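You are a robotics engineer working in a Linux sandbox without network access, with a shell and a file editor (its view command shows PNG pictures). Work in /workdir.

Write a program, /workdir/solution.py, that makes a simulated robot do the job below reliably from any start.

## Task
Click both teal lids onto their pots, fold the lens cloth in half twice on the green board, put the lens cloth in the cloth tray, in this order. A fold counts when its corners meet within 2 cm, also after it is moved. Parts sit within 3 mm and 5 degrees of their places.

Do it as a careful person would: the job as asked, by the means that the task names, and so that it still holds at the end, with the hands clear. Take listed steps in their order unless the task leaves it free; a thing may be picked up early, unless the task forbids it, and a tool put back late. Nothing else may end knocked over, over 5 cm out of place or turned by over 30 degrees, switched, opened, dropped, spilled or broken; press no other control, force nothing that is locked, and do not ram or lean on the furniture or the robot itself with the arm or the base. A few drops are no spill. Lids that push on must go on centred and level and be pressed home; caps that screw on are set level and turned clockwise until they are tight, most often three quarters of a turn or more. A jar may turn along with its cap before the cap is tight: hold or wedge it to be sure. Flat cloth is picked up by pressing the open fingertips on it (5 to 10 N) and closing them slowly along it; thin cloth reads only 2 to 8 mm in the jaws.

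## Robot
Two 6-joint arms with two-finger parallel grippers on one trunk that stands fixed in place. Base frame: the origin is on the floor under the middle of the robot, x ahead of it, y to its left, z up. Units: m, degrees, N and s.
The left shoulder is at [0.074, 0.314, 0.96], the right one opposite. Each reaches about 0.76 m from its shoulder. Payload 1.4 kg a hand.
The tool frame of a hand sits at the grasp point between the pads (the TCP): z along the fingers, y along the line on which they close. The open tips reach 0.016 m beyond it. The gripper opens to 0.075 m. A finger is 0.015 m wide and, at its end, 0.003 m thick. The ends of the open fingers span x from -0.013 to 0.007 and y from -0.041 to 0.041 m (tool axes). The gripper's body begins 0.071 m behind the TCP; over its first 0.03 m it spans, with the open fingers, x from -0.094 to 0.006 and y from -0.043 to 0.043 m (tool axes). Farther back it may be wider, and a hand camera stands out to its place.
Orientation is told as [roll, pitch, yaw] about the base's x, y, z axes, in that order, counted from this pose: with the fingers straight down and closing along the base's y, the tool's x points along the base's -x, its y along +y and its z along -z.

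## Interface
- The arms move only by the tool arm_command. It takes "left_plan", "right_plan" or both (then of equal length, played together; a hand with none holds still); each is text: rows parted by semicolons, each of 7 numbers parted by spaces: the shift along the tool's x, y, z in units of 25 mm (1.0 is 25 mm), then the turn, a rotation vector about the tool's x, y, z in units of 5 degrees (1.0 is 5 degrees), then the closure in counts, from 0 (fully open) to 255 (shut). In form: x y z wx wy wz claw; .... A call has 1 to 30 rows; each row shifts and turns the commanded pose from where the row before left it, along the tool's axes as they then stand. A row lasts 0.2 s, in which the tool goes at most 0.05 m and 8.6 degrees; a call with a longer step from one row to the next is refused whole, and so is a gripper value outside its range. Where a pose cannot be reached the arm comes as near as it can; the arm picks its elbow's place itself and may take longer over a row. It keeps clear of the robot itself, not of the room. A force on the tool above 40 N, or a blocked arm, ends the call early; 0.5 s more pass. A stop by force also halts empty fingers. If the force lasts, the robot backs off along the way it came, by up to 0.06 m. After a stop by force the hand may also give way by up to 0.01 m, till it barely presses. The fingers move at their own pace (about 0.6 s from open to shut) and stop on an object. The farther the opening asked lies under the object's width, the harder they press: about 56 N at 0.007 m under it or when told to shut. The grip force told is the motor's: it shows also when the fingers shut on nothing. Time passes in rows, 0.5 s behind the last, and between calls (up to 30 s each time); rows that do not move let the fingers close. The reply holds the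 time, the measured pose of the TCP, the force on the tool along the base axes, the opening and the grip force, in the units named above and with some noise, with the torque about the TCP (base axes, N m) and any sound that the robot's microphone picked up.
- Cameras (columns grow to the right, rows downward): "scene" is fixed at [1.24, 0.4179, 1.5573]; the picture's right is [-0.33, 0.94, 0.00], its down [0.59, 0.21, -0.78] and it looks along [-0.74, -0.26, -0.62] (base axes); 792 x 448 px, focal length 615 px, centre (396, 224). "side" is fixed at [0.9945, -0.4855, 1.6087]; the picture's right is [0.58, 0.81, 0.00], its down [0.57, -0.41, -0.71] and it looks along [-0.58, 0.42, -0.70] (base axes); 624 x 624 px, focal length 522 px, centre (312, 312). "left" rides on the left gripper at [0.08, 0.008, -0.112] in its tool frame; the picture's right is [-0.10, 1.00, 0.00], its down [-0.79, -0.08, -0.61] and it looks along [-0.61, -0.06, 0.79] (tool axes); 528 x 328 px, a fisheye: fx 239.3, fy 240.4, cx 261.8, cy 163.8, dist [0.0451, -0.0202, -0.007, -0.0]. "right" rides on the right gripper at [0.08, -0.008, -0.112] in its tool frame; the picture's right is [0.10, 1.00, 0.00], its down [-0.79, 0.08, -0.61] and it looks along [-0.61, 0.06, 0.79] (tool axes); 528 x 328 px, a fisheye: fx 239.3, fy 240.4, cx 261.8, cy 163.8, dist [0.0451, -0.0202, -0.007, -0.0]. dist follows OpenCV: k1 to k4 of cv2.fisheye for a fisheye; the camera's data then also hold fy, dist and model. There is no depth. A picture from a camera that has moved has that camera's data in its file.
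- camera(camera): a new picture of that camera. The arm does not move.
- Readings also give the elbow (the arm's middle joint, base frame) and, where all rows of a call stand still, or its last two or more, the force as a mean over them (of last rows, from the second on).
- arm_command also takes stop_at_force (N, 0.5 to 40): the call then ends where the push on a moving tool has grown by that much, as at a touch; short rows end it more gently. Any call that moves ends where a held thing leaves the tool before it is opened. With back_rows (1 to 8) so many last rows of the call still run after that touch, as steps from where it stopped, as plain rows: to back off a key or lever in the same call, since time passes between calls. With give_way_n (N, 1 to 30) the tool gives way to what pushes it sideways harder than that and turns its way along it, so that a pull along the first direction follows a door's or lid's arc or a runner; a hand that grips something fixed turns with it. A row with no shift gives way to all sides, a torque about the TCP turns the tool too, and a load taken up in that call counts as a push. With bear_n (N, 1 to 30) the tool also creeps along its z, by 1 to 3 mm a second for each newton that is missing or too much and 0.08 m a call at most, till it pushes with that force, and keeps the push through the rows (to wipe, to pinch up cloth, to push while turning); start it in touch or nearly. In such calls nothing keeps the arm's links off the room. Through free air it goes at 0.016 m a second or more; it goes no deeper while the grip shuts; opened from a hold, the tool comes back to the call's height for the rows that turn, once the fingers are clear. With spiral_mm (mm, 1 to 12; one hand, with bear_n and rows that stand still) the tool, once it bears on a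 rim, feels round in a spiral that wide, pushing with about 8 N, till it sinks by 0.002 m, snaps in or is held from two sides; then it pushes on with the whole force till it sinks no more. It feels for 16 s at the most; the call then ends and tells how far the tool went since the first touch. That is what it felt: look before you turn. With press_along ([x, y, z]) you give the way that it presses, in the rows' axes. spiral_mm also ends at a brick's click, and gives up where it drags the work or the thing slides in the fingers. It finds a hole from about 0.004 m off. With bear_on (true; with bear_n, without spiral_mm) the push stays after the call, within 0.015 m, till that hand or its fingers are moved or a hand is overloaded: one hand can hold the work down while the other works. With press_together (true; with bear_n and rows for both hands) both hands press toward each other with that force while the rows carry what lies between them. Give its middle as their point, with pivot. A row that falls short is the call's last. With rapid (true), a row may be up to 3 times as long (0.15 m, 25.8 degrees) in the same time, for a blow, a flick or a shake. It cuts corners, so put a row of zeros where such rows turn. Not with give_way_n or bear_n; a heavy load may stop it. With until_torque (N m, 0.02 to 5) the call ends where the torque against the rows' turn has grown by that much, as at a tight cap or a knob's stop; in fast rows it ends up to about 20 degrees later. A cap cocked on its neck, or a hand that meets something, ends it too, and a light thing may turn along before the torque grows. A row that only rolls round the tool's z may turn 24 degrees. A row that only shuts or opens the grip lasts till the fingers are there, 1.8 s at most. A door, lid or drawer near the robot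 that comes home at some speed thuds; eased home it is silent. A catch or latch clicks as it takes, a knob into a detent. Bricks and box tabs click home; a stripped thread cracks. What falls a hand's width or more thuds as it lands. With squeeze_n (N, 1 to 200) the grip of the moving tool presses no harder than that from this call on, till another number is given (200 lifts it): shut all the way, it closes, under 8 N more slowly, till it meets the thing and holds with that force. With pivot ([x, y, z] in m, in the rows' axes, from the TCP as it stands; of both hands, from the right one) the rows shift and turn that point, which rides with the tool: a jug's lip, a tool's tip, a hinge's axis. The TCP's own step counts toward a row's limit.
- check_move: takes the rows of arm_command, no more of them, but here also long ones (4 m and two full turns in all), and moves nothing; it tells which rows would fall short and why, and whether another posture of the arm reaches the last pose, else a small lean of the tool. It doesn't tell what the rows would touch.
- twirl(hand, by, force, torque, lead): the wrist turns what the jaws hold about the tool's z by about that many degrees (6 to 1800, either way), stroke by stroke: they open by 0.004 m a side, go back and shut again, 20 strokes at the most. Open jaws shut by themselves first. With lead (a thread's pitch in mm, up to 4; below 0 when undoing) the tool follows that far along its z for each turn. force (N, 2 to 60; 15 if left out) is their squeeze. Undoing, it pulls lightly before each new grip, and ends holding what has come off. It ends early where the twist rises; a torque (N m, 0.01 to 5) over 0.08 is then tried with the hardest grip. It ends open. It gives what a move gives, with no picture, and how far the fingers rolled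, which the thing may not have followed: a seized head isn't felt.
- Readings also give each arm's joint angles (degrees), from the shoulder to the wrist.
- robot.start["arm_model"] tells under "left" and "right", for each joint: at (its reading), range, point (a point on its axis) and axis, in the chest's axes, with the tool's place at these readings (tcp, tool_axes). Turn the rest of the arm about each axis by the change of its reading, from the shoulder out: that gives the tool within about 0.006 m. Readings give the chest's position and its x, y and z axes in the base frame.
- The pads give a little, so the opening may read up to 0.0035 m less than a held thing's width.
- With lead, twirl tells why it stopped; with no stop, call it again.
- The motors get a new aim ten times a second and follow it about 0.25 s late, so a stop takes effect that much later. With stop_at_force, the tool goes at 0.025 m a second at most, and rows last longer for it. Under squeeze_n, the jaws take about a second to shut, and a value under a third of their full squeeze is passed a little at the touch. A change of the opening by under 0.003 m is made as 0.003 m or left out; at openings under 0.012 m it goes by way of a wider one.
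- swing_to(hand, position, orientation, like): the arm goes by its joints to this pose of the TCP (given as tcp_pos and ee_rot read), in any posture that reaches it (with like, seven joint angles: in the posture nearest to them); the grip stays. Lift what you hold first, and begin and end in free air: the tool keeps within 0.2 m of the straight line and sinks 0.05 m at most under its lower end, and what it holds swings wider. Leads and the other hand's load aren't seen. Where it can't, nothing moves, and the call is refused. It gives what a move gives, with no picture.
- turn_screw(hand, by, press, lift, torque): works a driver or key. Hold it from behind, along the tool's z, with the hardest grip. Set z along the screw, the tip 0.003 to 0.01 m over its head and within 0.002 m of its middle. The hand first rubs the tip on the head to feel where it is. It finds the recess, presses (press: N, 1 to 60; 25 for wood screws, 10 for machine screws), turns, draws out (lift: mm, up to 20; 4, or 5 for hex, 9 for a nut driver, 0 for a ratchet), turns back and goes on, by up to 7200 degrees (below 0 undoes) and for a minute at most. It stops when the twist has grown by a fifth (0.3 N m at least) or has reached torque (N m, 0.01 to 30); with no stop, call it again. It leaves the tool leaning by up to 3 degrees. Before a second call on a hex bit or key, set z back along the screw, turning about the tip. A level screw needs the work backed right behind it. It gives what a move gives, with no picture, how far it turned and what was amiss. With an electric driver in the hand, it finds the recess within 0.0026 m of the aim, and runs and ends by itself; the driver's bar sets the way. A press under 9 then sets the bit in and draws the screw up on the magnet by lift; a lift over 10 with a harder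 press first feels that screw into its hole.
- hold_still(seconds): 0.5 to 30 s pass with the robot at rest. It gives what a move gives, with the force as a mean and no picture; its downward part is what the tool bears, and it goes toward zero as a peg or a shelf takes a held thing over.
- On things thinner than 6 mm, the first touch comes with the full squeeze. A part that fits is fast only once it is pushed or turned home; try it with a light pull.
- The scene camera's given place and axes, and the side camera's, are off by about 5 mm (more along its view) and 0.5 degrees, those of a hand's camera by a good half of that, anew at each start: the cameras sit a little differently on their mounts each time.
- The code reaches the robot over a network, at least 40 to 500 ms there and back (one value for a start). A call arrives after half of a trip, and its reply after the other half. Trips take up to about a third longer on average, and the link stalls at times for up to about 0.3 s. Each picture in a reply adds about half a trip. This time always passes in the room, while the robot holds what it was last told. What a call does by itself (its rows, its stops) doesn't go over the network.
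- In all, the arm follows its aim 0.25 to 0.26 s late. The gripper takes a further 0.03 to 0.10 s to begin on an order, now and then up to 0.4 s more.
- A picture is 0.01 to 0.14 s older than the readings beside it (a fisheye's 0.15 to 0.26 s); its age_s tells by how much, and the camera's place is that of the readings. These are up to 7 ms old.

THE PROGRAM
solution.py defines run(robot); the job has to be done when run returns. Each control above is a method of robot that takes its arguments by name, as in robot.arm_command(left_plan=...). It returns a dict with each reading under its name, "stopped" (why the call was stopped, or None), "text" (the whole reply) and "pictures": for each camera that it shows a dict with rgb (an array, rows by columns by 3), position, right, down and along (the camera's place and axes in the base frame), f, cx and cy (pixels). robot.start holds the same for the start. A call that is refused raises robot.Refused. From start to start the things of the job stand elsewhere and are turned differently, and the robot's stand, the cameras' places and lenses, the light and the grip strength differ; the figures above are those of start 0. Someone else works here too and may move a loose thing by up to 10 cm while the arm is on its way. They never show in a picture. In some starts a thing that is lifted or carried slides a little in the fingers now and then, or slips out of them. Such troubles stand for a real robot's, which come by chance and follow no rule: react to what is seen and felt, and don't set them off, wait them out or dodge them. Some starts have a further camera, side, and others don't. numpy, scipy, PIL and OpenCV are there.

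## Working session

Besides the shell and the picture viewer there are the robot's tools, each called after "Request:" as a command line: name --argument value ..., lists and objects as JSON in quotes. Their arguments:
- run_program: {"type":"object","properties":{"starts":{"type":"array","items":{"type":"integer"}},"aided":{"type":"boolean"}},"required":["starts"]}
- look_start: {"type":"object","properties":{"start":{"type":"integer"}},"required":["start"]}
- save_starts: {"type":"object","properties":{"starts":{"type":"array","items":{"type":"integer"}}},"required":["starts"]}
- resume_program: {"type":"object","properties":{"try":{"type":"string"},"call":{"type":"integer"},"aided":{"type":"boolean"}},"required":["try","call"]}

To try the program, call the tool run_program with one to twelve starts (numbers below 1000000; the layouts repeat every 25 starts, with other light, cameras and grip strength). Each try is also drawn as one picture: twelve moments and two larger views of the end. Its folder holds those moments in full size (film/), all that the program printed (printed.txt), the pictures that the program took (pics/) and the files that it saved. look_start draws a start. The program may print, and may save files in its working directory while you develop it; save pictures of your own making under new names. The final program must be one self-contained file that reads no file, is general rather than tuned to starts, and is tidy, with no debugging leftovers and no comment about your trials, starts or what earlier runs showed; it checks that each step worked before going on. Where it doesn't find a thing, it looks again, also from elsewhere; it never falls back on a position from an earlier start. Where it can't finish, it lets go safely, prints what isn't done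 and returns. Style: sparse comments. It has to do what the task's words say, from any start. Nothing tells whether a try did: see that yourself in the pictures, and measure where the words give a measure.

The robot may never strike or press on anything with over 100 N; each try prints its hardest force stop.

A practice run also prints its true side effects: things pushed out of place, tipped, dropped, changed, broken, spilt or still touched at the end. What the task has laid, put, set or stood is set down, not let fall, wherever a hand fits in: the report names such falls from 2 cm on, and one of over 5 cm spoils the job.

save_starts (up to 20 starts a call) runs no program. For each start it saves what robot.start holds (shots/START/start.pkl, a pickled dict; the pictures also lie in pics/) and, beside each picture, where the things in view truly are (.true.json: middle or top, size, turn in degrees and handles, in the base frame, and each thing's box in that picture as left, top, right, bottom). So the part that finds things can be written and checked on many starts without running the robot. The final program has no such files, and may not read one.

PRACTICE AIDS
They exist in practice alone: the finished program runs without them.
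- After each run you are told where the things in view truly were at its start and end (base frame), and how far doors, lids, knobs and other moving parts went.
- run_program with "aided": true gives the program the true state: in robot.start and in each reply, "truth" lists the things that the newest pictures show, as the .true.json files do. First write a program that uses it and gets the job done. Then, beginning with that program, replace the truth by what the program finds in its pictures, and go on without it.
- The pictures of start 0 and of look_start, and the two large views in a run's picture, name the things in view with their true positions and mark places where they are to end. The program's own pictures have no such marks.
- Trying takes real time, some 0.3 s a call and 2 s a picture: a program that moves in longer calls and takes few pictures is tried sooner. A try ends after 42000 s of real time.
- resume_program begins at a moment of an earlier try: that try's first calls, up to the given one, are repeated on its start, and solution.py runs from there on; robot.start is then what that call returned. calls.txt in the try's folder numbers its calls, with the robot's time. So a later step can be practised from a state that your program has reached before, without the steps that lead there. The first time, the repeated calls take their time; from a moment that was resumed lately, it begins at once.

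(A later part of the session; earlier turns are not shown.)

```bash
cd /workdir/dev && cat src/f_cloth.py
```

```text
# ---------------------------------------------------------------- handling the cloth

class Slip(Trouble):
    """The cloth is not held or does not lie as meant; another try may do better."""


def leaning(hand, p, yaw, tilt=0.0):
    """Pose with the fingertips at p and about that yaw and tilt, leaning outward no more than reach asks."""
    out = heading(hand, p)
    R = aim(np.clip(wrap(yaw - out), -100, 100), tilt)
    poses = [with_tip_at(p, rot_z(out) @ rot_y(-lean) @ R) for lean in np.r_[0:100:2.5, 0:-40:-2.5]]
    return max(poses, key=lambda pose: min(leeway(hand, *pose), 4))


def touching(p, R):
    """Pose in which the lowest edge of the fingers' ends lies at p."""
    return p - R @ (TIP + vec(min(0.01, -R[2, 0] * 0.07), 0, 0)), R


def least_tilt(hand, xy, yaw, least=0.0):
    for tilt in np.arange(least, 41, 2.5):
        if all(leeway(hand, *touching(at(xy, z), aim(yaw, tilt))) > 1 for z in (TABLE_Z, BOARD_Z + 0.03)):
            return tilt
    return np.inf


def level_grip(hand, xy, ridges, turn=0.0):
    """Place, yaw and tilt for level jaws that pinch up a ridge along one of these bearings and can then turn."""
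    out = heading(hand, xy)
    yaws = np.add.outer(ridges, np.arange(-180, 180, 7.5))
    costs = (2 * np.abs(wrap(yaws - np.c_[ridges], 180)) + np.maximum(np.abs(wrap(yaws + turn - out)) - 90, 0)
             + np.abs(wrap(yaws - out)) / 20 + 5 * np.c_[:len(ridges)])
    for yaw in yaws.ravel()[np.argsort(costs.ravel())]:
        if least_tilt(hand, xy, yaw) < 45:
            return xy, wrap(yaw), least_tilt(hand, xy, yaw)
    raise Slip("the cloth is out of reach")


class Handling:
    """Pinches, carries and lays the cloth. A hand's pull is the bearing along which the cloth leaves it."""

    def __init__(self, arms, board, pots=()):
        self.arms, self.board, self.pots = arms, board, pots
        self.attempt, self.chance = 0, np.random.default_rng(0)
        self.held = {}  # For each hand that holds, its yaw less its pull.
        self.shape = None

    def see(self, hand=None, near=None):
        """The outline in the scene camera's picture, and in one that a free hand takes from above."""
        arms = self.arms
        maps = [cloth_map(arms.look("scene"), self.board)]
        if hand:
            arms.swing({hand: overhead(arms, hand, at(Shape(maps).middle if near is None else near, BOARD_Z), 0.3)})
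            maps.append(cloth_map(arms.look(hand), self.board))
        self.shape = Shape(maps)
        return self.shape

    def see_again(self, hand):
        return Shape([cloth_map(self.arms.look(hand), self.board)], self.shape)

    def spot(self, x, y, height):
        return at(self.board.place((x, y)), BOARD_Z + height)

    def holds(self, hand):
        return self.arms.width(hand) > 0.0005

    def check(self, stopped=None):
        if stopped or not all(self.holds(hand) for hand in self.held):
            raise Slip(stopped or "the cloth is not in the fingers")

    def toe(self, hand):
        p, R = self.arms.pose(hand)
        return p + R @ (TIP + vec(0.01, 0, 0))

    def shut(self, hands, force):
        """Press the open fingertips on the cloth and close them slowly."""
        arms = self.arms
        for rows in (5, 1, 1):
            arms.press({hand: -force * UP for hand in hands}, pace=2)
            if not arms.grip({hand: 0.0 for hand in hands}, rows, squeeze_n=200):
                break
            arms.opening.update({hand: arms.width(hand) for hand in hands})
        arms.relax(*hands)

    def footing(self, shape, xy, yaw, width, margin):
        """The nearest place where both open fingertips come down on cloth and on one level, if there is one."""
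        steps = np.mgrid[-8:9, -8:9].reshape(2, -1).T * 0.004
        for step in steps[np.argsort(norm(steps))]:
            toes = xy + step + np.outer((-1, 1), toward(yaw + 90)) * (width / 2 - 0.003)
            beyond = self.board.beyond(toes)
            if shape.depth(toes).min() > margin and (beyond.max() < -0.005 or beyond.min() > 0.008):
                return xy + step
        return None

    def pinch(self, grips, marks, pulls, width=0.04):
        """grips hold for each hand the place, yaw and tilt of its jaws, and marks the corner that the place goes by."""
        arms, places = self.arms, {}

        def above(rise):
            return {hand: touching(at(places[hand], self.board.height(places[hand]) + rise), aim(yaw, tilt))
                    for hand, (_, yaw, tilt) in grips.items()}

        for force, margin in ((7, 0.002), (10, 0.006), (13, 0.012)):
            self.check(arms.swing({hand: (*leaning(hand, at(xy, BOARD_Z + 0.08), yaw, tilt), width)
                                   for hand, (xy, yaw, tilt) in grips.items()}))
            for hand, (xy, yaw, _) in grips.items():
                shape = self.see_again(hand)
                shift = min((tip.place - marks[hand] for tip in shape.tips()), key=norm, default=np.ones(2))
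                places[hand] = self.footing(shape, xy + shift * (norm(shift) < 0.03), yaw, width, margin)
                if places[hand] is None:
                    raise Slip("the cloth is not where it was")
            self.check(arms.move({hand: [pose] for hand, pose in above(0.018).items()}, step=0.03, rest=1))
            arms.settle(above(0.015), 0.0015, 2)
            arms.move({hand: [pose] for hand, pose in above(0.003).items()}, step=0.008)
            self.shut(grips, force)
            offs = {h: mm(arms.pose(h)[0] - above(0)[h][0]) for h in grips}  # DEBUG
            arms.move({hand: [pose] for hand, pose in above(0.025).items()}, step=0.012, rest=1)
            for h in grips: log(self, 'pinch', h[0], 'yaw', round(grips[h][1]), 'tilt', grips[h][2], 'shift', mm(places[h] - grips[h][0]), 'off', offs[h], 'w', arms.width(h))  # DEBUG
            self.held.update({hand: yaw - pulls[hand] for hand, (_, yaw, _) in grips.items() if self.holds(hand)})
            grips = {hand: grip for hand, grip in grips.items() if hand not in self.held}
            if not grips:
                return
        raise Slip("the cloth would not be pinched up")

    def pull(self, hand):
        return bearing(self.arms.aimed(hand)[1][:, 1]) - 90 - self.held[hand]

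    def pose(self, hand, p, pull):
        return leaning(hand, p, pull + self.held[hand])

    def carry(self, paths, step=0.03, rest=0):
        """paths hold for each hand a list of the fingertips' places and pulls."""
        self.check(self.arms.move({hand: [self.pose(hand, *point) for point in path] for hand, path in paths.items()},
                                  step=step, rest=rest))

    def let_go(self, *hands, back=(0, 0), width=0.03):
        """Open, draw the fingers back and up out of the cloth, and park."""
        arms = self.arms
        arms.grip({hand: width for hand in hands}, 3)
        arms.move({hand: [(*self.pose(hand, arms.tip(hand) + at(back, rise), self.pull(hand)), opening)
                          for rise, opening in ((0.015, width), (0.04, 0.045), (0.08, 0.045))]
                   for hand in hands}, step=0.025)
        for hand in hands:
            del self.held[hand]
        arms.park(*hands)

    def set_down(self):
        """Lower whatever is still held onto the bench, and clear the hands."""
        arms = self.arms
        self.held = {hand: 0.0 for hand in HANDS if arms.opening[hand] == 0 and self.holds(hand)}
        for hand in HANDS:
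            if hand not in self.held:
                p, R = arms.aimed(hand)
                arms.go(hand, (p, R, 0.03), (at(p, max(p[2], 0.87)), R))
                arms.park(hand)
        if len(self.held) == 1:
            hand, = self.held
            if arms.tip(hand)[2] > BOARD_Z + 0.06:
                arms.go(hand, *(self.pose(hand, p, self.pull(hand)) for p in (
                    at(arms.tip(hand), 1.15), self.spot(-0.04, 0.1, 0.36), self.spot(-0.08, -0.08, 0.03))), step=0.03)
        if self.held:
            arms.move({hand: [self.pose(hand, at(arms.tip(hand), BOARD_Z + 0.012), self.pull(hand))]
                       for hand in self.held}, step=0.02)
            self.let_go(*self.held)

    def lay(self, length, end, span, aside=0.0):
        """Lift the cloth taut between hands that far apart, and trail it toward the robot till they are at that depth."""
        left, right = self.arms.tip("left"), self.arms.tip("right")
        middle, way, yaw = (left + right) / 2, bearing(left - right), self.board.yaw + 90
        height = length + 0.03
        far = min(end + 1.3 * height, 0.17)

        def taut(path):
            return {hand: [(p + sense * at(toward(line), 0) * span / 2, line + 90 + 90 * sense) for p, line in path]
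                    for hand, sense in (("left", 1), ("right", -1))}

        self.carry(taut([(middle + 0.25 * length * UP, way), (middle + 0.75 * length * UP, way + 0.3 * wrap(yaw - way)),
                         (self.spot((far + end) / 2, aside, height + 0.01), yaw), (self.spot(far, aside, height), yaw)]), rest=3)
        note(self, 'hung', 'span', mm(span), mm(self.span()), np.round(self.arms.force('left') - self.arms.force('right')))  # DEBUG
        self.carry(taut([(self.spot(far + (end - far) * t, aside, height + (0.01 - height) * t), yaw)
                         for t in (0.25, 0.5, 0.75, 1)]), rest=1)

    def span(self):
        return norm(self.arms.tip("left") - self.arms.tip("right"))

    def drape(self, hand, yaw, end, end_yaw, clear):
        """Hang the folded cloth from one hand and trail it to the left, rolling the hand down after it."""
        arms, here, way = self.arms, self.toe(hand), at(toward(end_yaw + 90), 0)
        length, run = 0.185, 0.25

        def rolled(p, roll):
            return with_tip_at(p, rot_exp(-np.radians(roll) * at(toward(end_yaw), 0)) @ aim(end_yaw, 15))

        roll = max(range(32, -1, -4), key=lambda roll: min(leeway(hand, *rolled(end + 0.01 * UP, roll)), 4))
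        start = end - run * way + length * UP
        self.check(arms.go(hand, *(leaning(hand, at(here, BOARD_Z + z), yaw, 15) for z in (0.04, 0.11, clear)),
                           *(leaning(hand, p, end_yaw, 15) for p in (at(start, BOARD_Z + clear), start)),
                           step=0.03, rest=3))
        note(self, 'hang')  # DEBUG
        path = [rolled(start + (end - start) * t, roll * t) for t in (0.25, 0.5, 0.75, 1)]
        self.check(arms.go(hand, *path, step=0.03, rest=1))
        note(self, 'laid', 'roll', roll)  # DEBUG
        arms.grip({hand: 0.012}, 3)
        del self.held[hand]
        back = -path[-1][1][:, 2]
        arms.go(hand, rolled(end + 0.02 * back, roll), (*rolled(end + 0.04 * back, roll), 0.03), step=0.01)
        arms.go(hand, (*rolled(end + 0.04 * back + 0.06 * UP, roll / 2), 0.045), step=0.02)
        arms.park(hand)


class Cloth(Handling):
    """Spreads the cloth, folds it twice and lays it in the tray; what goes wrong is begun anew."""

    def run(self, tries=12):
        for self.attempt in range(tries):
            try:
                self.spread()
                self.halve()
                self.quarter()
                self.put_away()
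                if self.arms.robot.t < LIMIT: continue  # DEBUG
                return
            except Slip as slip:
                note(self, 'SLIP', slip)  # DEBUG
                self.set_down()
                if self.arms.robot.t > LIMIT: return  # DEBUG
        raise Trouble("the cloth would not fold neatly")

    # ------------------------------------------------------------ spreading

    def pinch_corner(self, hand, tip, sides, pull, later):
        """A ridge along one of its edges leaves a corner smooth."""
        grip = level_grip(hand, tip.place + 0.033 * tip.inward, [bearing(tip.inward) + 45 * s for s in sides], later - pull)
        self.pinch({hand: grip}, {hand: tip.place}, {hand: pull})

    def trail(self):
        """Hang the cloth from the right hand and draw it over the board, till a square corner trails within reach."""
        arms, depth, way, length = self.arms, -0.065, self.board.yaw + 90, 0.43
        first = np.clip(0.14 - 0.5 * self.board.centre[1], 0.14, 0.23)
        for turn in (0, -45, -90, 25):
            here, yaw = arms.tip("right"), self.pull("right") + self.held["right"]
            start = self.spot(depth, first, length + 0.06)
            self.check(arms.go("right", *(leaning("right", at(here + (start - here) * t, z), yaw)
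                                          for t, z in ((0, 0.88), (0.15, 1.05), (0.4, start[2]))), step=0.03))
            yaw = np.clip(wrap(way + self.held["right"] + turn), -45, 70)
            self.check(arms.swing({"right": leaning("right", start, yaw)}, rest=3))
            path = [self.spot(depth, first - y * (length + 0.05), 0.02 + z * length)
                    for y, z in ((0, 1), (0.15, 0.88), (0.4, 0.7), (0.6, 0.48), (0.8, 0.25), (1, 0))]
            self.check(arms.go("right", *(leaning("right", p, yaw) for p in path), step=0.03, rest=1))
            tip = self.see("left", self.board.place((depth, first - 0.15))).farthest(way)
            note(self, 'trail', tipinfo(self, tip, 'right'))  # DEBUG
            x, length_out = self.board.local(tip.place)[0], norm(tip.place - arms.tip("right")[:2])
            reached = x > -0.15 and least_tilt("left", tip.place + 0.033 * tip.inward, bearing(tip.inward) + 45) < 34
            if reached and length_out > 0.32 and 62 < tip.angle < 112 and min(tip.runs) > 0.03:
                self.held["right"] = yaw - way
                return tip
            arms.park("left")
            if length_out < 0.27:
                break
            depth = np.clip(depth - 0.5 * (x + 0.07), -0.13, 0.0)
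        raise Slip("no corner came out")

    def first_tip(self, hand):
        """A square corner near the robot, if there is one; a new try may begin elsewhere."""
        def cost(tip):
            place = tip.place + 0.033 * tip.inward
            return (norm(tip.place) + max(abs(tip.angle - 90) - 15, 0) / 100 + self.chance.uniform(0, 0.2) * bool(self.attempt)
                    + 10 * max(-0.16 - self.board.local(place)[0], 0) * bool(self.attempt)
                    + 10 * max(norm(place - BASE[hand][:2]) - 0.58, 0) + sum(norm(place - pot) < 0.08 for pot in self.pots))

        return min(self.see(hand).tips() + [self.shape.farthest(180)], key=cost)

    def fetch(self):
        """Bring the cloth back from the left side of the bench."""
        tip = self.first_tip("left")
        note(self, 'fetch', tipinfo(self, tip))  # DEBUG
        self.pinch_corner("left", tip, [-1, 1], bearing(tip.inward), bearing(tip.inward))
        self.set_down()

    def far_corners(self, least):
        corners = [self.shape.farthest(self.board.yaw + sense * 45) for sense in (1, -1)]
        square = all(abs(tip.angle - 90) < 20 for tip in corners) and self.shape.area > least * SIDE ** 2
        note(self, 'flat', 'area', round(self.shape.area / SIDE ** 2, 2), 'across', mm(norm(corners[0].place - corners[1].place)), *[tipinfo(self, t) for t in corners])  # DEBUG
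        return corners if square and abs(norm(corners[0].place - corners[1].place) - SIDE) < 0.016 else None

    def spread(self):
        """Each hanging brings out a further corner, till the hands hold two that are neighbours."""
        arms = self.arms
        if self.board.local(self.see().middle)[1] > 0.15:
            self.fetch()
        tip = self.first_tip("right")
        note(self, 'first', tipinfo(self, tip))  # DEBUG
        self.pinch_corner("right", tip, [-1, 1], bearing(tip.inward), 90)
        tip = self.trail()
        self.pinch_corner("left", tip, [1], bearing(tip.inward), -90)
        aside = np.clip(-0.09 - self.board.centre[1], -0.07, -0.01)
        self.lay(0.21, -0.16, np.clip(0.37, self.span() + 0.01, self.span() + 0.06), aside)
        self.let_go("right")
        tip = self.see().farthest(self.board.yaw)
        note(self, 'triangle', tipinfo(self, tip, 'left'))  # DEBUG
        self.pinch_corner("right", tip, [-1, 1], bearing(tip.inward) - 45, 90)
        self.held["left"] -= 45
        for _ in range(2):
            self.lay(0.29, -0.18, np.clip(0.285, self.span() + 0.005, self.span() + 0.035))
            self.see()
            if self.far_corners(0.6):
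                break
        self.let_go(*HANDS)

    # ------------------------------------------------------------ folding

    def halve(self):
        """Hang the flat cloth from the middles of its sides and lay it down doubled."""
        shape, corners, middles = self.see(), self.far_corners(0.72), {}
        if not corners:
            raise Slip("the cloth did not spread flat")
        corners = dict(zip(HANDS, corners))
        for (hand, tip), sense in zip(corners.items(), (1, -1)):
            rim = [shape.along(tip.index, sense * length) for length in np.arange(0.1, 0.3, TOP.cell)]
            middles[hand] = min(rim, key=lambda p: abs(norm(p - tip.place) - SIDE / 2))
        line = middles["left"] - middles["right"]
        way = bearing(line)
        self.pinch({hand: level_grip(hand, middles[hand] - sense * 0.023 * unit(line), [way], self.board.yaw + 90 - way)
                    for hand, sense in zip(HANDS, (1, -1))}, {hand: tip.place for hand, tip in corners.items()},
                   {"left": way + 180, "right": way}, 0.045)
        self.lay(0.14, np.clip(0.375 - self.board.centre[0], -0.135, -0.06), self.span() + 0.008)
        self.let_go(*HANDS, back=-0.04 * toward(self.board.yaw), width=0.018)

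    def edge_gap(self, hand, out):
        """How far beyond the toe of the touching fingers the cloth ends, along that bearing."""
        view, ahead, beside = self.arms.look(hand), np.arange(-0.02, 0.035, 0.00025), np.arange(-0.012, 0.013, 0.004)
        points = self.toe(hand) + beside[:, None, None] * at(toward(out + 90), 0) + ahead[:, None] * at(toward(out), 0)
        green = view.sample(hues(view.smooth(0.6))[0], view.pixel(points))
        level = (np.median(green[:, :12]) + np.median(green[:, -12:])) / 2
        return np.median(ahead[np.cumsum(green - level, 1).argmin(1)])

    def land(self, hand, p, R):
        arms = self.arms
        arms.go(hand, touching(p + 0.008 * UP, R), step=0.012)
        arms.settle({hand: touching(p + 0.007 * UP, R)}, 0.0008)
        arms.go(hand, touching(p, R), step=0.005)
        arms.press({hand: -3 * UP})

    def pinch_crease(self, hand, box):
        """Right at the crease the fingers catch both layers; anywhere else they take the upper one alone."""
        arms, R, out = self.arms, aim(box.yaw, 10), at(toward(box.yaw), 0)
        spot = at(box.place((0.005 - box.half[0], 0)), BOARD_Z + 0.005)
        for inset, force in ((0.003, 8), (0.002, 11), (0.005, 11), (0.001, 13)):
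            arms.go(hand, (*touching(spot + 0.025 * UP, R), 0.045))
            for _ in range(3):
                self.land(hand, spot, R)
                off = self.edge_gap(hand, box.yaw + 180) - inset
                log(self, 'crease gap', round(1000 * (off + inset), 1), mm(self.toe(hand) - spot))  # DEBUG
                if abs(off) < 0.0015:
                    break
                spot = spot + out * ((self.toe(hand) - spot) @ out - off)
                arms.relax(hand)
                arms.go(hand, touching(self.toe(hand) + 0.012 * UP, R), step=0.01)
            self.shut([hand], force)
            log(self, 'crease w', arms.width(hand))  # DEBUG
            if self.holds(hand):
                return self.toe(hand)
            arms.go(hand, touching(self.toe(hand) + 0.02 * UP, R), step=0.01)
        raise Slip("the crease would not be pinched up")

    def quarter(self):
        """Raise a ridge of both layers across the doubled cloth, hang it from that, and lay it down."""
        arms = self.arms
        box = Box(self.see().rim, self.board.yaw)
        note(self, 'half', boxinfo(self, box))  # DEBUG
        hand = "left" if least_tilt("left", box.place((0.02, 0)), box.yaw, 10) <= 20 else "right"
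        arms.swing({hand: (*leaning(hand, at(box.place((-0.07, 0)), BOARD_Z + 0.09), box.yaw, 10), 0.045)})
        box = Box(self.see_again(hand).rim, self.board.yaw)
        log(self, hand, boxinfo(self, box))  # DEBUG
        if np.abs(2 * box.half - (SIDE / 2, SIDE)).max() > 0.018 or box.ragged > 0.012:
            raise Slip("the first fold is uneven")
        crease, R = at(self.pinch_crease(hand, box), BOARD_Z), aim(box.yaw, 10)
        arms.go(hand, touching(crease + 0.085 * UP, R), step=0.015, rest=1)
        arms.go(hand, touching(crease + 0.008 * UP, R), step=0.015)
        arms.grip({hand: 0.014}, 2)
        arms.go(hand, touching(crease + 0.07 * UP, R), step=0.02, rest=1)
        note(self, 'primed')  # DEBUG
        ridge = crease + 0.098 * at(toward(box.yaw), 0)
        R = aim(box.yaw, min(least_tilt(hand, ridge, box.yaw, 10), 30))
        arms.go(hand, (*touching(ridge + 0.07 * UP, R), 0.04), touching(ridge + 0.04 * UP, R), rest=1)
        arms.settle({hand: touching(ridge + 0.035 * UP, R)}, 0.001, 2)
        for height, opening in ((0.021, 0.015), (0.011, 0.0)):
            arms.go(hand, touching(ridge + height * UP, R), step=0.006, rest=1)
            arms.grip({hand: opening}, 3, squeeze_n=200)
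        self.held[hand] = 0.0
        note(self, 'straddle', mm(self.toe(hand) - ridge), cams=[hand])  # DEBUG
        if arms.width(hand) < 0.0025:
            raise Slip("only one layer was caught")
        x = max(-0.05, 0.4 - self.board.centre[0])
        y = next((y for y in np.arange(0.04, 0.12, 0.02)
                  if least_tilt("left", self.board.place((x - 0.02, y - 0.012)), self.board.yaw) <= 25), 0.12)
        self.drape(hand, box.yaw, self.spot(x, y, 0.012), self.board.yaw, 0.21)

    # ------------------------------------------------------------ putting away

    def scoop(self, box):
        """The outer finger sweeps the folded edge, with all its layers, against the inner one, which stays."""
        arms, hand, out, still = self.arms, "left", at(toward(box.yaw + 90), 0), np.zeros(3)
        middle, width = at(box.place((0, box.half[1] - 0.014)), BOARD_Z), 0.047
        R = aim(box.yaw, min(least_tilt(hand, middle, box.yaw, 10), 40))
        arms.go(hand, (*touching(middle + 0.025 * UP, R), width), rest=1)
        arms.settle({hand: touching(middle + 0.02 * UP, R)}, 0.0015, 2)
        arms.go(hand, touching(middle + 0.003 * UP, R), step=0.008)
        arms.press({hand: -10 * UP}, pace=2)
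        inner = arms.tip(hand) @ out - arms.width(hand) / 2
        lag = 0.005
        for opening in (0.036, 0.025, 0.014, 0.0):
            shift = arms.asked[hand][1].T @ out * (-(arms.opening[hand] - opening) / 2 - lag)
            if arms.send({hand: [(shift, still, arms.opening[hand]), (still, still, opening)]}, squeeze_n=200):
                arms.press({hand: -10 * UP}, pace=2)
            lag = 0.8 * np.clip(arms.tip(hand) @ out - arms.width(hand) / 2 - inner, -0.005, 0.005)
        arms.grip({hand: 0.0})
        arms.relax(hand)
        self.held[hand] = 0.0
        note(self, 'scoop', mm(self.toe(hand) - middle), cams=[hand])  # DEBUG

    def put_away(self):
        arms, hand = self.arms, "left"
        tray = search(arms, hand, LEFT_PLACES[::-1], find_tray, "the cloth tray")
        box = Box(self.see(hand).rim, self.board.yaw)
        note(self, 'quarter', boxinfo(self, box))  # DEBUG
        closeups(self, box)  # DEBUG
        arms.swing({hand: (*leaning(hand, at(box.place((0, 0.065)), BOARD_Z + 0.08), box.yaw, 10), 0.047)})
        box = Box(self.see_again(hand).rim, self.board.yaw)
        log(self, boxinfo(self, box))  # DEBUG
        if np.abs(2 * box.half - SIDE / 2).max() > 0.03 or box.ragged > 0.016:
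            raise Slip("the second fold is uneven")
        self.scoop(box)
        self.check()
        self.drape(hand, box.yaw, at(tray.place((0.01, 0.045)), tray.floor + 0.014), tray.yaw, 0.26)
        box = Box(self.see(hand).rim, tray.yaw)
        note(self, 'tray', boxinfo(self, box), 'in tray', mm(tray.local(box.centre)))  # DEBUG
        closeups(self, box)  # DEBUG
        arms.park(hand)
```

```bash
cd /workdir/dev && cat src/c_lids.py; cat b; cat st.py; cat v.py; cat lg.py
```

```text
# ---------------------------------------------------------------- finding lids, pots and the tray

LID_RADIUS, LID_HEIGHT = 0.026, 0.013
POT_RADIUS, POT_Z, POT_GAP = 0.0222, 0.798, 0.080
LOOSE_Z, HOME_Z = TABLE_Z + LID_HEIGHT, 0.803
LEFT_SIDE = Plan((0.25, -0.2), (0.78, 0.6), 0.002)


class Tray(Board):
    half = vec(0.115, 0.115)
    floor, rim = 0.754, 0.770


def stencil(plan, reach):
    size = int(reach / plan.cell)
    return (np.indices((2 * size + 1,) * 2)[::-1].transpose(1, 2, 0) - size) * plan.cell


def mean_under(image, weights):
    return cv2.filter2D(np.asarray(image, np.float32), -1, weights / np.abs(weights).sum(),
                        borderType=cv2.BORDER_CONSTANT)


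def find_tray(view):
    """The square that is grey within and wood without."""
    image, seen = BENCH.draw(view, view.smooth(), 0.76)
    grey, offsets = np.clip(hues(image)[1], -0.35, 0.0) * seen, stencil(BENCH, 0.2)
    best, tray = 0.12, None
    for yaw in range(-45, 45, 3):
        beyond = Tray((0, 0), yaw).beyond(offsets)
        bands = [((low < beyond) & (beyond < high)) * 1.0 for low, high in ((-0.025, 0), (0, 0.02))]
        shares = [mean_under(seen, band) for band in bands]
        inner, outer = (mean_under(grey, band) / (share + 0.05) for band, share in zip(bands, shares))
        score = (inner - outer) * (np.minimum(*shares) > 0.5) * (inner > -0.15) * (BENCH.xy[..., 1] > 0.15)
        if score.max() > best:
            best, tray = score.max(), Tray(BENCH.xy.reshape(-1, 2)[score.argmax()], yaw)
    return tray


def round_tops(view, z, radius, coloured):
    """Middles of the plain round tops of that size and colour at height z, the clearest first."""
    image, seen = LEFT_SIDE.draw(view, view.smooth(), z)
    offsets = stencil(LEFT_SIDE, radius + 0.006)
    ring = np.exp(-((norm(offsets) - radius) / LEFT_SIDE.cell) ** 2)
    core = (norm(offsets) < radius - 0.005) * 1.0
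    gx, gy = (cv2.Sobel(np.log(image + 6), -1, *order) / 8 * seen[..., None] for order in ((1, 0), (0, 1)))
    xx, xy, yy = ((a * b).sum(-1) for a, b in ((gx, gx), (gx, gy), (gy, gy)))
    energy = xx + yy + 0.003
    nx, ny = unit(offsets).transpose(2, 0, 1)
    edges = mean_under((xx - yy) / energy, ring * (nx * nx - ny * ny)) + mean_under(2 * xy / energy, ring * nx * ny)
    score = (edges * 2 / np.pi - mean_under(1 - 0.003 / energy, core)) * seen * coloured(*hues(mean_under(image, core)))
    tops = (score == ndimage.maximum_filter(score, 19)) & (score > 0.34)
    return list(LEFT_SIDE.xy[tops][np.argsort(-score[tops])])


def lids_in(view, z=LOOSE_Z):
    return round_tops(view, z, LID_RADIUS, lambda a, b: a > 0.15)


def pots_in(view):
    return round_tops(view, POT_Z, POT_RADIUS, lambda a, b: (np.abs(a) < 0.17) & (b > -0.22))


def fit_round(view, top, axes, radius, height, spread):
    """Fit a short cylinder's rims to edges; returns its top's middle, its axes and the share of rim found.

    spread tells how far it may lie from the guess along its three axes (m) and about its first two (radians).
    """
    image = view.smooth(0.6)
    outward = np.c_[toward(np.arange(0, 360, 4)).T, np.zeros(90)]
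    facing = outward[outward[:, :2] @ unit((axes.T @ (view.p - top))[:2]) > (0.4 if height else 1)]
    own = np.r_[radius * outward, radius * facing - height * UP]
    ahead = own + 0.001 * np.cross(UP, np.r_[outward, facing])

    def pose(x):
        return top + axes @ (x[:3] * spread[:3]), axes @ rot_exp(np.r_[x[3:] * spread[3:], 0])

    def pixels(x, points=own):
        p, R = pose(x)
        return view.pixel(p + points @ R.T)

    x = np.zeros(5)
    for reach in (6, 4, 2.5, 2):
        guess, steps = pixels(x), np.arange(-reach, reach + 0.01, 0.25)
        normal = unit(pixels(x, ahead) - guess)[:, ::-1] * vec(-1, 1)
        lines, half = guess[:, None] + steps[:, None] * normal[:, None], 0.5 * normal[:, None]
        slope = norm(np.stack([view.sample(image[..., k], lines + half) - view.sample(image[..., k], lines - half)
                               for k in range(3)], -1))
        nearest = steps[(slope * np.exp(-0.5 * (steps / reach) ** 2)).argmax(1)]
        slope *= np.abs(steps - nearest[:, None]) < 0.8
        offset = steps[slope.argmax(1)]
        found = (np.abs(offset) < reach - 0.1) & (slope.max(1) > 3) & view.inside(guess)

        def misses(x):
            return (((pixels(x) - guess) * normal).sum(1) - offset) * found

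        x = least_squares(lambda x: np.r_[reach / 4 * np.arctan(4 * misses(x) / reach), 0.7 * x], x).x
    return (*pose(x), np.mean(found & (np.abs(misses(x)) < 0.8)))


def close_up(view, near, z, lid):
    """Top of the lid or bare pot that a hand's picture shows nearest to where it was thought to be."""
    size = (LID_RADIUS, LID_HEIGHT) if lid else (POT_RADIUS, 0)
    for xy in sorted(lids_in(view, z) if lid else pots_in(view), key=lambda xy: norm(xy - near)):
        top, _, share = fit_round(view, at(xy, z), np.eye(3), *size, vec(0.008, 0.008, 0.005, 0.01, 0.01))
        if share > 0.6 and abs(top[2] - z) < 0.016 and norm(xy - near) < 0.15:
            return top if lid else view.on_level(view.pixel(top), z)
    return None


def views(arms, hand, places):
    """Pictures from the fixed cameras with the hand out of their way, then from the hand over these places."""
    arms.park(hand)
    for name in arms.fixed:
        yield arms.look(name)
    for xy in places:
        arms.swing({hand: overhead(arms, hand, at(xy, TABLE_Z), 0.32)}, rest=2)
        yield arms.look(hand)


def overhead(arms, hand, target, height):
    """A pose in reach from which the hand's camera sees target from as straight above as it can."""
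    shift, turn = arms.models[hand].camera_mount()
    now, clear = inverse(hand, *arms.aimed(hand))[0], unit(vec(0, -0.38, 1))
    own = np.c_[vec(1, 0, 0), np.cross(clear, vec(1, 0, 0)), clear]
    for back in np.arange(0, 0.5, 0.03):
        eye = target + at(-back * toward(heading(hand, target)), height)
        along, poses = unit(target - eye), []
        for yaw in range(-180, 180, 15):
            right = unit(np.cross(at(toward(yaw), 0), along))
            R = np.c_[right, np.cross(along, right), along] @ own.T @ turn.T
            if leeway(hand, eye - R @ shift, R) > 2:
                poses.append((eye - R @ shift, R))
        if poses:
            return min(poses, key=lambda pose: np.abs(inverse(hand, *pose)[0] - now).max())
    raise Trouble("a place to be looked at is out of reach")


LEFT_PLACES = [(0.47, 0.2), (0.42, 0.35), (0.45, 0.05), (0.6, 0.25), (0.47, 0.5)]


def search(arms, hand, places, finder, what):
    for view in views(arms, hand, places):
        found = finder(view)
        if found is not None:
            return found
    raise Trouble(what + " could not be found")


# ---------------------------------------------------------------- putting the lids on

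class Lids:
    """Takes each lid with the left hand, leaning as far as its pot's distance asks, and presses it home."""

    hand = "left"
    OPEN = 0.068

    def __init__(self, arms, board):
        self.arms, self.board = arms, board
        self.set_on, self.pressed = 0, []
        self.holder = self.taken_from = None

    def run(self):
        for _ in range(12):
            bare, covered, loose = self.survey()
            if len(covered) < len(self.pressed):
                self.pressed = [xy for xy in self.pressed if any(norm(xy - p) < 0.03 for p in covered)]
            if len(covered) > len(self.pressed):
                self.press_again(max(covered, key=lambda xy: sum(norm(xy - p) for p in self.pressed)))
            elif bare:
                tilt = self.tilt_for(bare[0])
                top = at(loose[0], self.board.height(loose[0]) + LID_HEIGHT)
                held = self.take(top, tilt, bare + covered + loose[1:])
                if held:
                    self.put_on(held, bare[0], tilt)
            else:
                return
        raise Trouble("a lid would not go onto its pot")

    def reaches(self, pot, tilt, margin):
        R = aim(heading(self.hand, pot), tilt)
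        return all(leeway(self.hand, *self.over(at(pot, z), R)) > margin for z in (HOME_Z, HOME_Z + 0.075))

    def tilt_for(self, pot):
        return next((tilt for tilt in range(20, 40, 2) if self.reaches(pot, tilt, 4)), 40)

    def survey(self):
        """The bare pots, the farthest first, the covered pots and the loose lids."""
        def doubt(pair):
            (a, lid_a), (b, lid_b) = pair
            moved = 0 if self.holder is None else norm((a + b) / 2 - self.holder)
            off = abs(norm(a - b) - POT_GAP)
            return off + moved + 0.02 * (lid_a + lid_b) + (off > 0.008) + (lid_a + lid_b > self.set_on)

        pots = None
        for view in views(self.arms, self.hand, LEFT_PLACES):
            tops = [(xy, False) for xy in pots_in(view)] + [(xy, True) for xy in lids_in(view, HOME_Z)]
            pots = min((pair for pair in combinations(tops, 2) if doubt(pair) < 0.2), key=doubt, default=pots)
            if pots:
                bare, covered = ([xy for xy, lid in pots if lid == wanted] for wanted in (False, True))
                loose = [xy for xy in lids_in(view) if all(
                    norm(view.on_level(view.pixel(at(xy, LOOSE_Z)), HOME_Z)[:2] - p) > 0.03 for p in covered)]
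                if loose or not bare:
                    self.holder = np.mean(bare + covered, 0)
                    return sorted(bare, key=lambda xy: -norm(xy - BASE[self.hand][:2])), covered, loose
        raise Trouble("a lid or its pot could not be found")

    @staticmethod
    def over(top, R):
        """Pose of the hand about a lid with that top, the fingers' ends just above its lower rim."""
        sunk = 0.005 * -R[2, 2] + 0.008 * abs(R[2, 0])
        return top + UP * (max(sunk - 0.0045, 0) - LID_HEIGHT / 2) - R @ vec(-0.001, 0, 0.011), R

    def free_aim(self, top, tilt, others):
        """Axes in reach that keep the fingers and the camera off the neighbours."""
        def merit(twist):
            p, R = self.over(top, aim(heading(self.hand, top) + twist, tilt))
            gaps = [0.012]
            for part, size in (((0, 0.04, 0.01), 0.006), ((0, -0.04, 0.01), 0.006), ((0.08, 0, -0.112), 0.04)):
                point = p + R @ part
                if point[2] - size < HOME_Z:
                    gaps += [norm(point[:2] - xy) - LID_RADIUS - size for xy in others]
                if point[2] - size < BOARD_Z and self.board.beyond(top) > 0:
                    gaps.append(self.board.beyond(point) - size)
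            reach = min(leeway(self.hand, p + UP * rise, R) for rise in (0, 0.08))
            return min(reach, 1) + 1000 * min(gaps) - abs(twist) / 40

        return aim(heading(self.hand, top) + max(range(-90, 91, 15), key=merit), tilt)

    def take(self, top, tilt, others):
        """Grip a lid; returns its top's middle and its axes in the tool frame."""
        arms, hand = self.arms, self.hand
        for _ in range(3):
            R = self.free_aim(top, tilt, others)
            arms.swing({hand: (*self.over(top + 0.08 * UP, R), self.OPEN)}, rest=2)
            seen = close_up(arms.look(hand), top[:2], top[2], lid=True)
            if seen is None:
                return None
            moved, top = norm(seen - top) > 0.02, seen
            if moved:
                continue
            arms.go(hand, self.over(top + 0.02 * UP, R), step=0.03, rest=1)
            seen = close_up(arms.look(hand), top[:2], top[2], lid=True)
            if seen is not None and norm(seen - top) < 0.01:
                break
            arms.go(hand, self.over(top + 0.08 * UP, R))
        else:
            return None
        top = self.taken_from = seen
        arms.settle({hand: self.over(top + 0.015 * UP, R)}, 0.002, 1)
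        arms.go(hand, self.over(top, R), step=0.01, rest=1)
        p, Q = arms.pose(hand)
        say_hand(arms, hand, 'at lid'); arms.robot.say('   off', mm(p - self.over(top, R)[0]))  # DEBUG
        arms.grip({hand: 0.0}, squeeze_n=38)
        arms.go(hand, self.over(top + 0.03 * UP, R), self.over(at(top, 0.865), R), step=0.025, rest=1)
        if self.holding():
            return Q.T @ (top - p) * vec(1, 0, 1), Q.T @ rot_z(bearing(Q[:, 1]) - 90)
        arms.grip({hand: self.OPEN})
        return None

    def holding(self):
        return 0.044 < self.arms.width(self.hand) < 0.056

    def in_hand(self, view, held):
        """Where the lid sits in the fingers now; it may have slid."""
        p, R = view.tool
        fits = []
        for shift in ((0, 0, 0), (4, 0, 0), (-4, 0, 0), (0, 0, 4), (0, 0, -4), (9, 0, 0), (-9, 0, 0)):
            fits.append(fit_round(view, p + R @ (held[0] + held[1] @ shift / 1000), R @ held[1], LID_RADIUS,
                                  LID_HEIGHT, vec(0.003, 0.003, 0.003, 0.01, 0.1)))
            if fits[-1][2] > 0.7:
                break
        top, axes, share = max(fits, key=lambda fit: fit[2])
        self.arms.robot.say('   in hand', mm(held[0]), mm(R.T @ (top - p)), np.round(np.degrees(rot_log((R @ held[1]).T @ axes)), 1), round(share, 2), len(fits))  # DEBUG
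        return (R.T @ (top - p), R.T @ axes) if share > 0.5 else held

    def put_on(self, held, pot, tilt):
        arms, hand = self.arms, self.hand
        target = at(pot, POT_Z)

        def holding_at(rise):
            R = rot_z(heading(hand, target)) @ held[1].T
            return target + UP * (HOME_Z - POT_Z + rise) - R @ held[0], R

        for _ in range(5):
            arms.go(hand, holding_at(0.075), step=0.03, rest=2)
            if not self.holding():
                break
            view = arms.look(hand)
            held, seen = self.in_hand(view, held), close_up(view, target[:2], POT_Z, lid=False)
            if seen is None:
                target[:2] = self.find_pot_again(target)
                continue
            moved, target = norm(seen[:2] - target[:2]) > 0.015, seen
            if not self.reaches(target, tilt, -10):
                break
            if moved:
                continue
            arms.go(hand, holding_at(0.016), step=0.025, rest=1)
            arms.settle({hand: holding_at(0.014)}, 0.0007)
            arms.heard = ""
            arms.go(hand, holding_at(0), step=0.005)
            arms.press({hand: -4 * UP})
            p, R = arms.pose(hand)
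            gap = (p + R @ held[0])[2] - holding_at(0)[0][2] - (holding_at(0)[1] @ held[0])[2]
            say_hand(arms, hand, 'set'); arms.robot.say('   gap', mm(gap), mm(p - holding_at(0)[0]), arms.robot.lids())  # DEBUG
            if gap < 0.0045 and self.holding():
                self.press_home((12, 19))
                arms.grip({hand: self.OPEN - 0.004})
                arms.go(hand, holding_at(0.07), step=0.025)
                self.set_on += 1
                self.pressed += [target[:2]] * ("snap" in arms.heard)
                return
            arms.press({hand: 0})
        self.put_down(held)

    def find_pot_again(self, target):
        for name in self.arms.fixed:
            for xy in pots_in(self.arms.look(name)):
                if norm(xy - target[:2]) < 0.15:
                    return xy
        return target[:2] - 0.03 * toward(heading(self.hand, target))

    def press_home(self, forces):
        """Press in steps till the lid snaps; leaning a little with the fingers spares the soft wrist."""
        arms, hand = self.arms, self.hand
        along = unit(-UP + np.clip(-arms.pose(hand)[1][:, 0][2] - 0.18, 0, 0.2) * at(toward(heading(hand, arms.tip(hand))), 0))
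        for force in forces:
            stopped = arms.press({hand: force * along}, pace=2, rest=2)
            say_hand(arms, hand, f'press {force} {arms.heard}')  # DEBUG
            if stopped or "snap" in arms.heard:
                break
        arms.press({hand: 0}, pace=4)

    def press_again(self, pot):
        """A lid that lies on its pot, but was not heard to click, is pressed from above."""
        arms, hand = self.arms, self.hand
        R = aim(heading(hand, pot), self.tilt_for(pot))
        arms.swing({hand: (*self.over(at(pot, HOME_Z + 0.075), R), self.OPEN)})
        top = close_up(arms.look(hand), pot, HOME_Z, lid=True)
        if top is None or norm(top[:2] - pot) > 0.03:
            return
        arms.heard = ""
        arms.go(hand, (*with_tip_at(top + 0.03 * UP, R), 0.02), with_tip_at(top + 0.006 * UP, R), step=0.015)
        arms.settle({hand: with_tip_at(top + 0.006 * UP, R)}, 0.002, 1)
        self.press_home((19, 25, 31, 37))
        arms.go(hand, with_tip_at(top + 0.06 * UP, R))
        if "snap" not in arms.heard:
            print("A lid was pressed as hard as is safe, but no click was heard.")
        self.pressed.append(pot)

    def put_down(self, held):
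        """Set a lid that would not go on back where it lay."""
        arms, hand = self.arms, self.hand
        if self.holding():
            top = self.taken_from
            R = rot_z(heading(hand, top)) @ held[1].T
            arms.go(hand, (at(top, 0.87) - R @ held[0], R), (top - R @ held[0], R), step=0.025, rest=1)
        arms.grip({hand: self.OPEN})
        p, R = arms.aimed(hand)
        arms.go(hand, (at(p, 0.87), R))
#!/bin/bash
cd /workdir/dev; ./build.sh a_geo.py b_robot.py c_lids.py d_see.py f_cloth.py dbg.py "$@"
import sys,glob,re
for a in sys.argv[2:]:
  for f in sorted(glob.glob(f'/workdir/runs/{int(a):03}_start*/notes.txt'),key=lambda f:int(f.split('start')[1].split('/')[0].split('_')[0])):
    s=f.split('start')[1].split('/')[0]; L=open(f).read().splitlines()
    if sys.argv[1]=='-':
        out=[]
        for l in L:
            m=re.match(r'\[(\d+)\] t(\d+) +(\w+)(.*)',l)
            if not m: continue
            n,t,k,r=m.groups()
            if k=='lids': out.append(f'lids@{t}'+('' if len(re.findall(r'79[67]\], 0',r))==2 else '!!'))
            elif k=='calibrated' and 'False' in r: out.append('CAL!!')
            elif k=='SLIP': out.append(f'X[{n}]'+r.split('[[')[0].strip().replace('the cloth ','')[:22]+'|')
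            elif k=='pinch': out.append('p' if float(r.split()[-1])>.0005 else 'm')
            elif k in('trail','triangle','flat','fetch'): out.append({'trail':'T','triangle':'^','flat':'F','fetch':'fetch'}[k])
            elif k=='half': p=re.search(r'pairs (\[.*?\]) (\[.*?\])',r); out.append('H%d'%max(sum(x*x for x in eval(q))**.5 for q in p.groups())+f'[{n}]')
            elif k in('quarter','tray'): out.append(k[0].upper()*(1+(k=='tray'))+re.search(r'GAP (\d+)',r)[1]+f'[{n}]'+'|'*(k=='tray'))
        print(f'{s:>4}',re.sub(r'(?<=[pmT^F]) (?=[pmT^F]\b|[T^] )','',' '.join(out)),'t',L[-1].split()[1] if L else '')
    else:
        for l in L:
            if re.search(sys.argv[1],l): print(f'{int(a)}_{s}',l[:230])
import os; os.environ.setdefault('MODS','a_geo b_robot c_lids d_see f_cloth')
exec(open('/workdir/dev/dl.py').read())
def pics(run):
    out=[]; f=open(f'/workdir/runs/{run}/pics.pkl','rb')
    while True:
        try: n,c,d=pickle.load(f)
        except Exception: return out
        d['rgb']=cv2.imdecode(d['rgb'],1)[...,::-1].copy(); out.append((n,c,mkview(d)))
def logs(run): return {d['n']:d for d in map(json.loads,open(f'/workdir/runs/{run}/log.jsonl'))}
def boardof(run): return Board(*pickle.load(open(f'/workdir/runs/{run}/board.pkl','rb')))
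def rn(a): r,s=a.split('_'); return f'{int(r):03}_start{s}'
if __name__=='__main__':
    # v.py mode cols size RUN_START:n,n,a-b ...   mode: raw | top (cloth map from above) | crop
    mode,cols,S=sys.argv[1],int(sys.argv[2]),int(sys.argv[3]); ims=[]
    for a in sys.argv[4:]:
        run,ns=a.split(':'); run=rn(run); L=logs(run); B=boardof(run); P=pics(run); want=[]
        for t in ns.split(','):
            if '-' in t: lo,hi=map(int,t.split('-')); want+=[p for p in P if lo<=p[0]<=hi]
            else: want.append([p for p in P if p[0]<=int(t)][-1])
        for n,c,v in want:
            T=[t for t in L[n]['truth'] if t['name']=='lens cloth']; W=float(os.environ.get('W',.5))
            if mode=='raw': im=cv2.resize(v.rgb,None,fx=S/v.width,fy=S/v.width,interpolation=cv2.INTER_AREA)
            elif mode=='top':
                m=T[0]['centre'][:2] if T else B.centre; im,px=topimg(v,m,W/2,z=.762,cell=W/S)
                try:
                    Sh=Shape([cloth_map(v,B)]); cv2.polylines(im,[px(Sh.rim)],True,(0,0,255),1)
                    for t in Sh.tips(): cv2.circle(im,tuple(px(t.place).tolist()),2,(255,255,255),-1)
                except Trouble: pass
                for j,p in enumerate(T[0]['own_corners'] if T else []): w=tuple(px(p).tolist()); cv2.circle(im,w,3,(255,0,0),1); cv2.putText(im,str(j),w,0,.45,(255,0,0),1)
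            else:
                cc=np.array(T[0]['centre'])+vec(0,0,.01); u=v.pixel(cc); k=S/(W*v.focal[0]/norm(cc-v.p))
                if c in HANDS: u=v.pixel(v.tool[0]+v.tool[1]@TIP); k=S/float(os.environ.get("PX",400))
                o=vec(S/2,S*.42); im=cv2.warpAffine(v.rgb,np.c_[k*np.eye(2),o-k*u],(S,int(S*.8)),flags=cv2.INTER_CUBIC)
                for j,p in enumerate(T[0]['own_corners']): w=tuple(np.round((v.pixel(p)-u)*k+o).astype(int).tolist()); cv2.circle(im,w,3,(255,0,0),1); cv2.putText(im,str(j),w,0,.45,(255,0,0),1)
            ims.append(label(im,f'{run[1:].replace("start","")} {n} {c}'))
    grid(ims,min(cols,len(ims)),'/workdir/dev/s1.png')
import json,sys
run,a,b=sys.argv[1],int(sys.argv[2]),int(sys.argv[3])
for l in open(f'/workdir/runs/{run}/log.jsonl'):
    d=json.loads(l)
    if a<=d['n']<=b and 'time' in d:
        print(d['n'],d['time'],d['args'],*[f"{h[0]} {d[h+'_tcp_pos']} F{d.get(h+'_mean force',d[h+'_force'])} w{d[h+'_width']} f{d[h+'_finger_force']}" for h in('left','right') if h+'_plan' in d['args']],d['stopped'] or '',d.get('heard',''))
```

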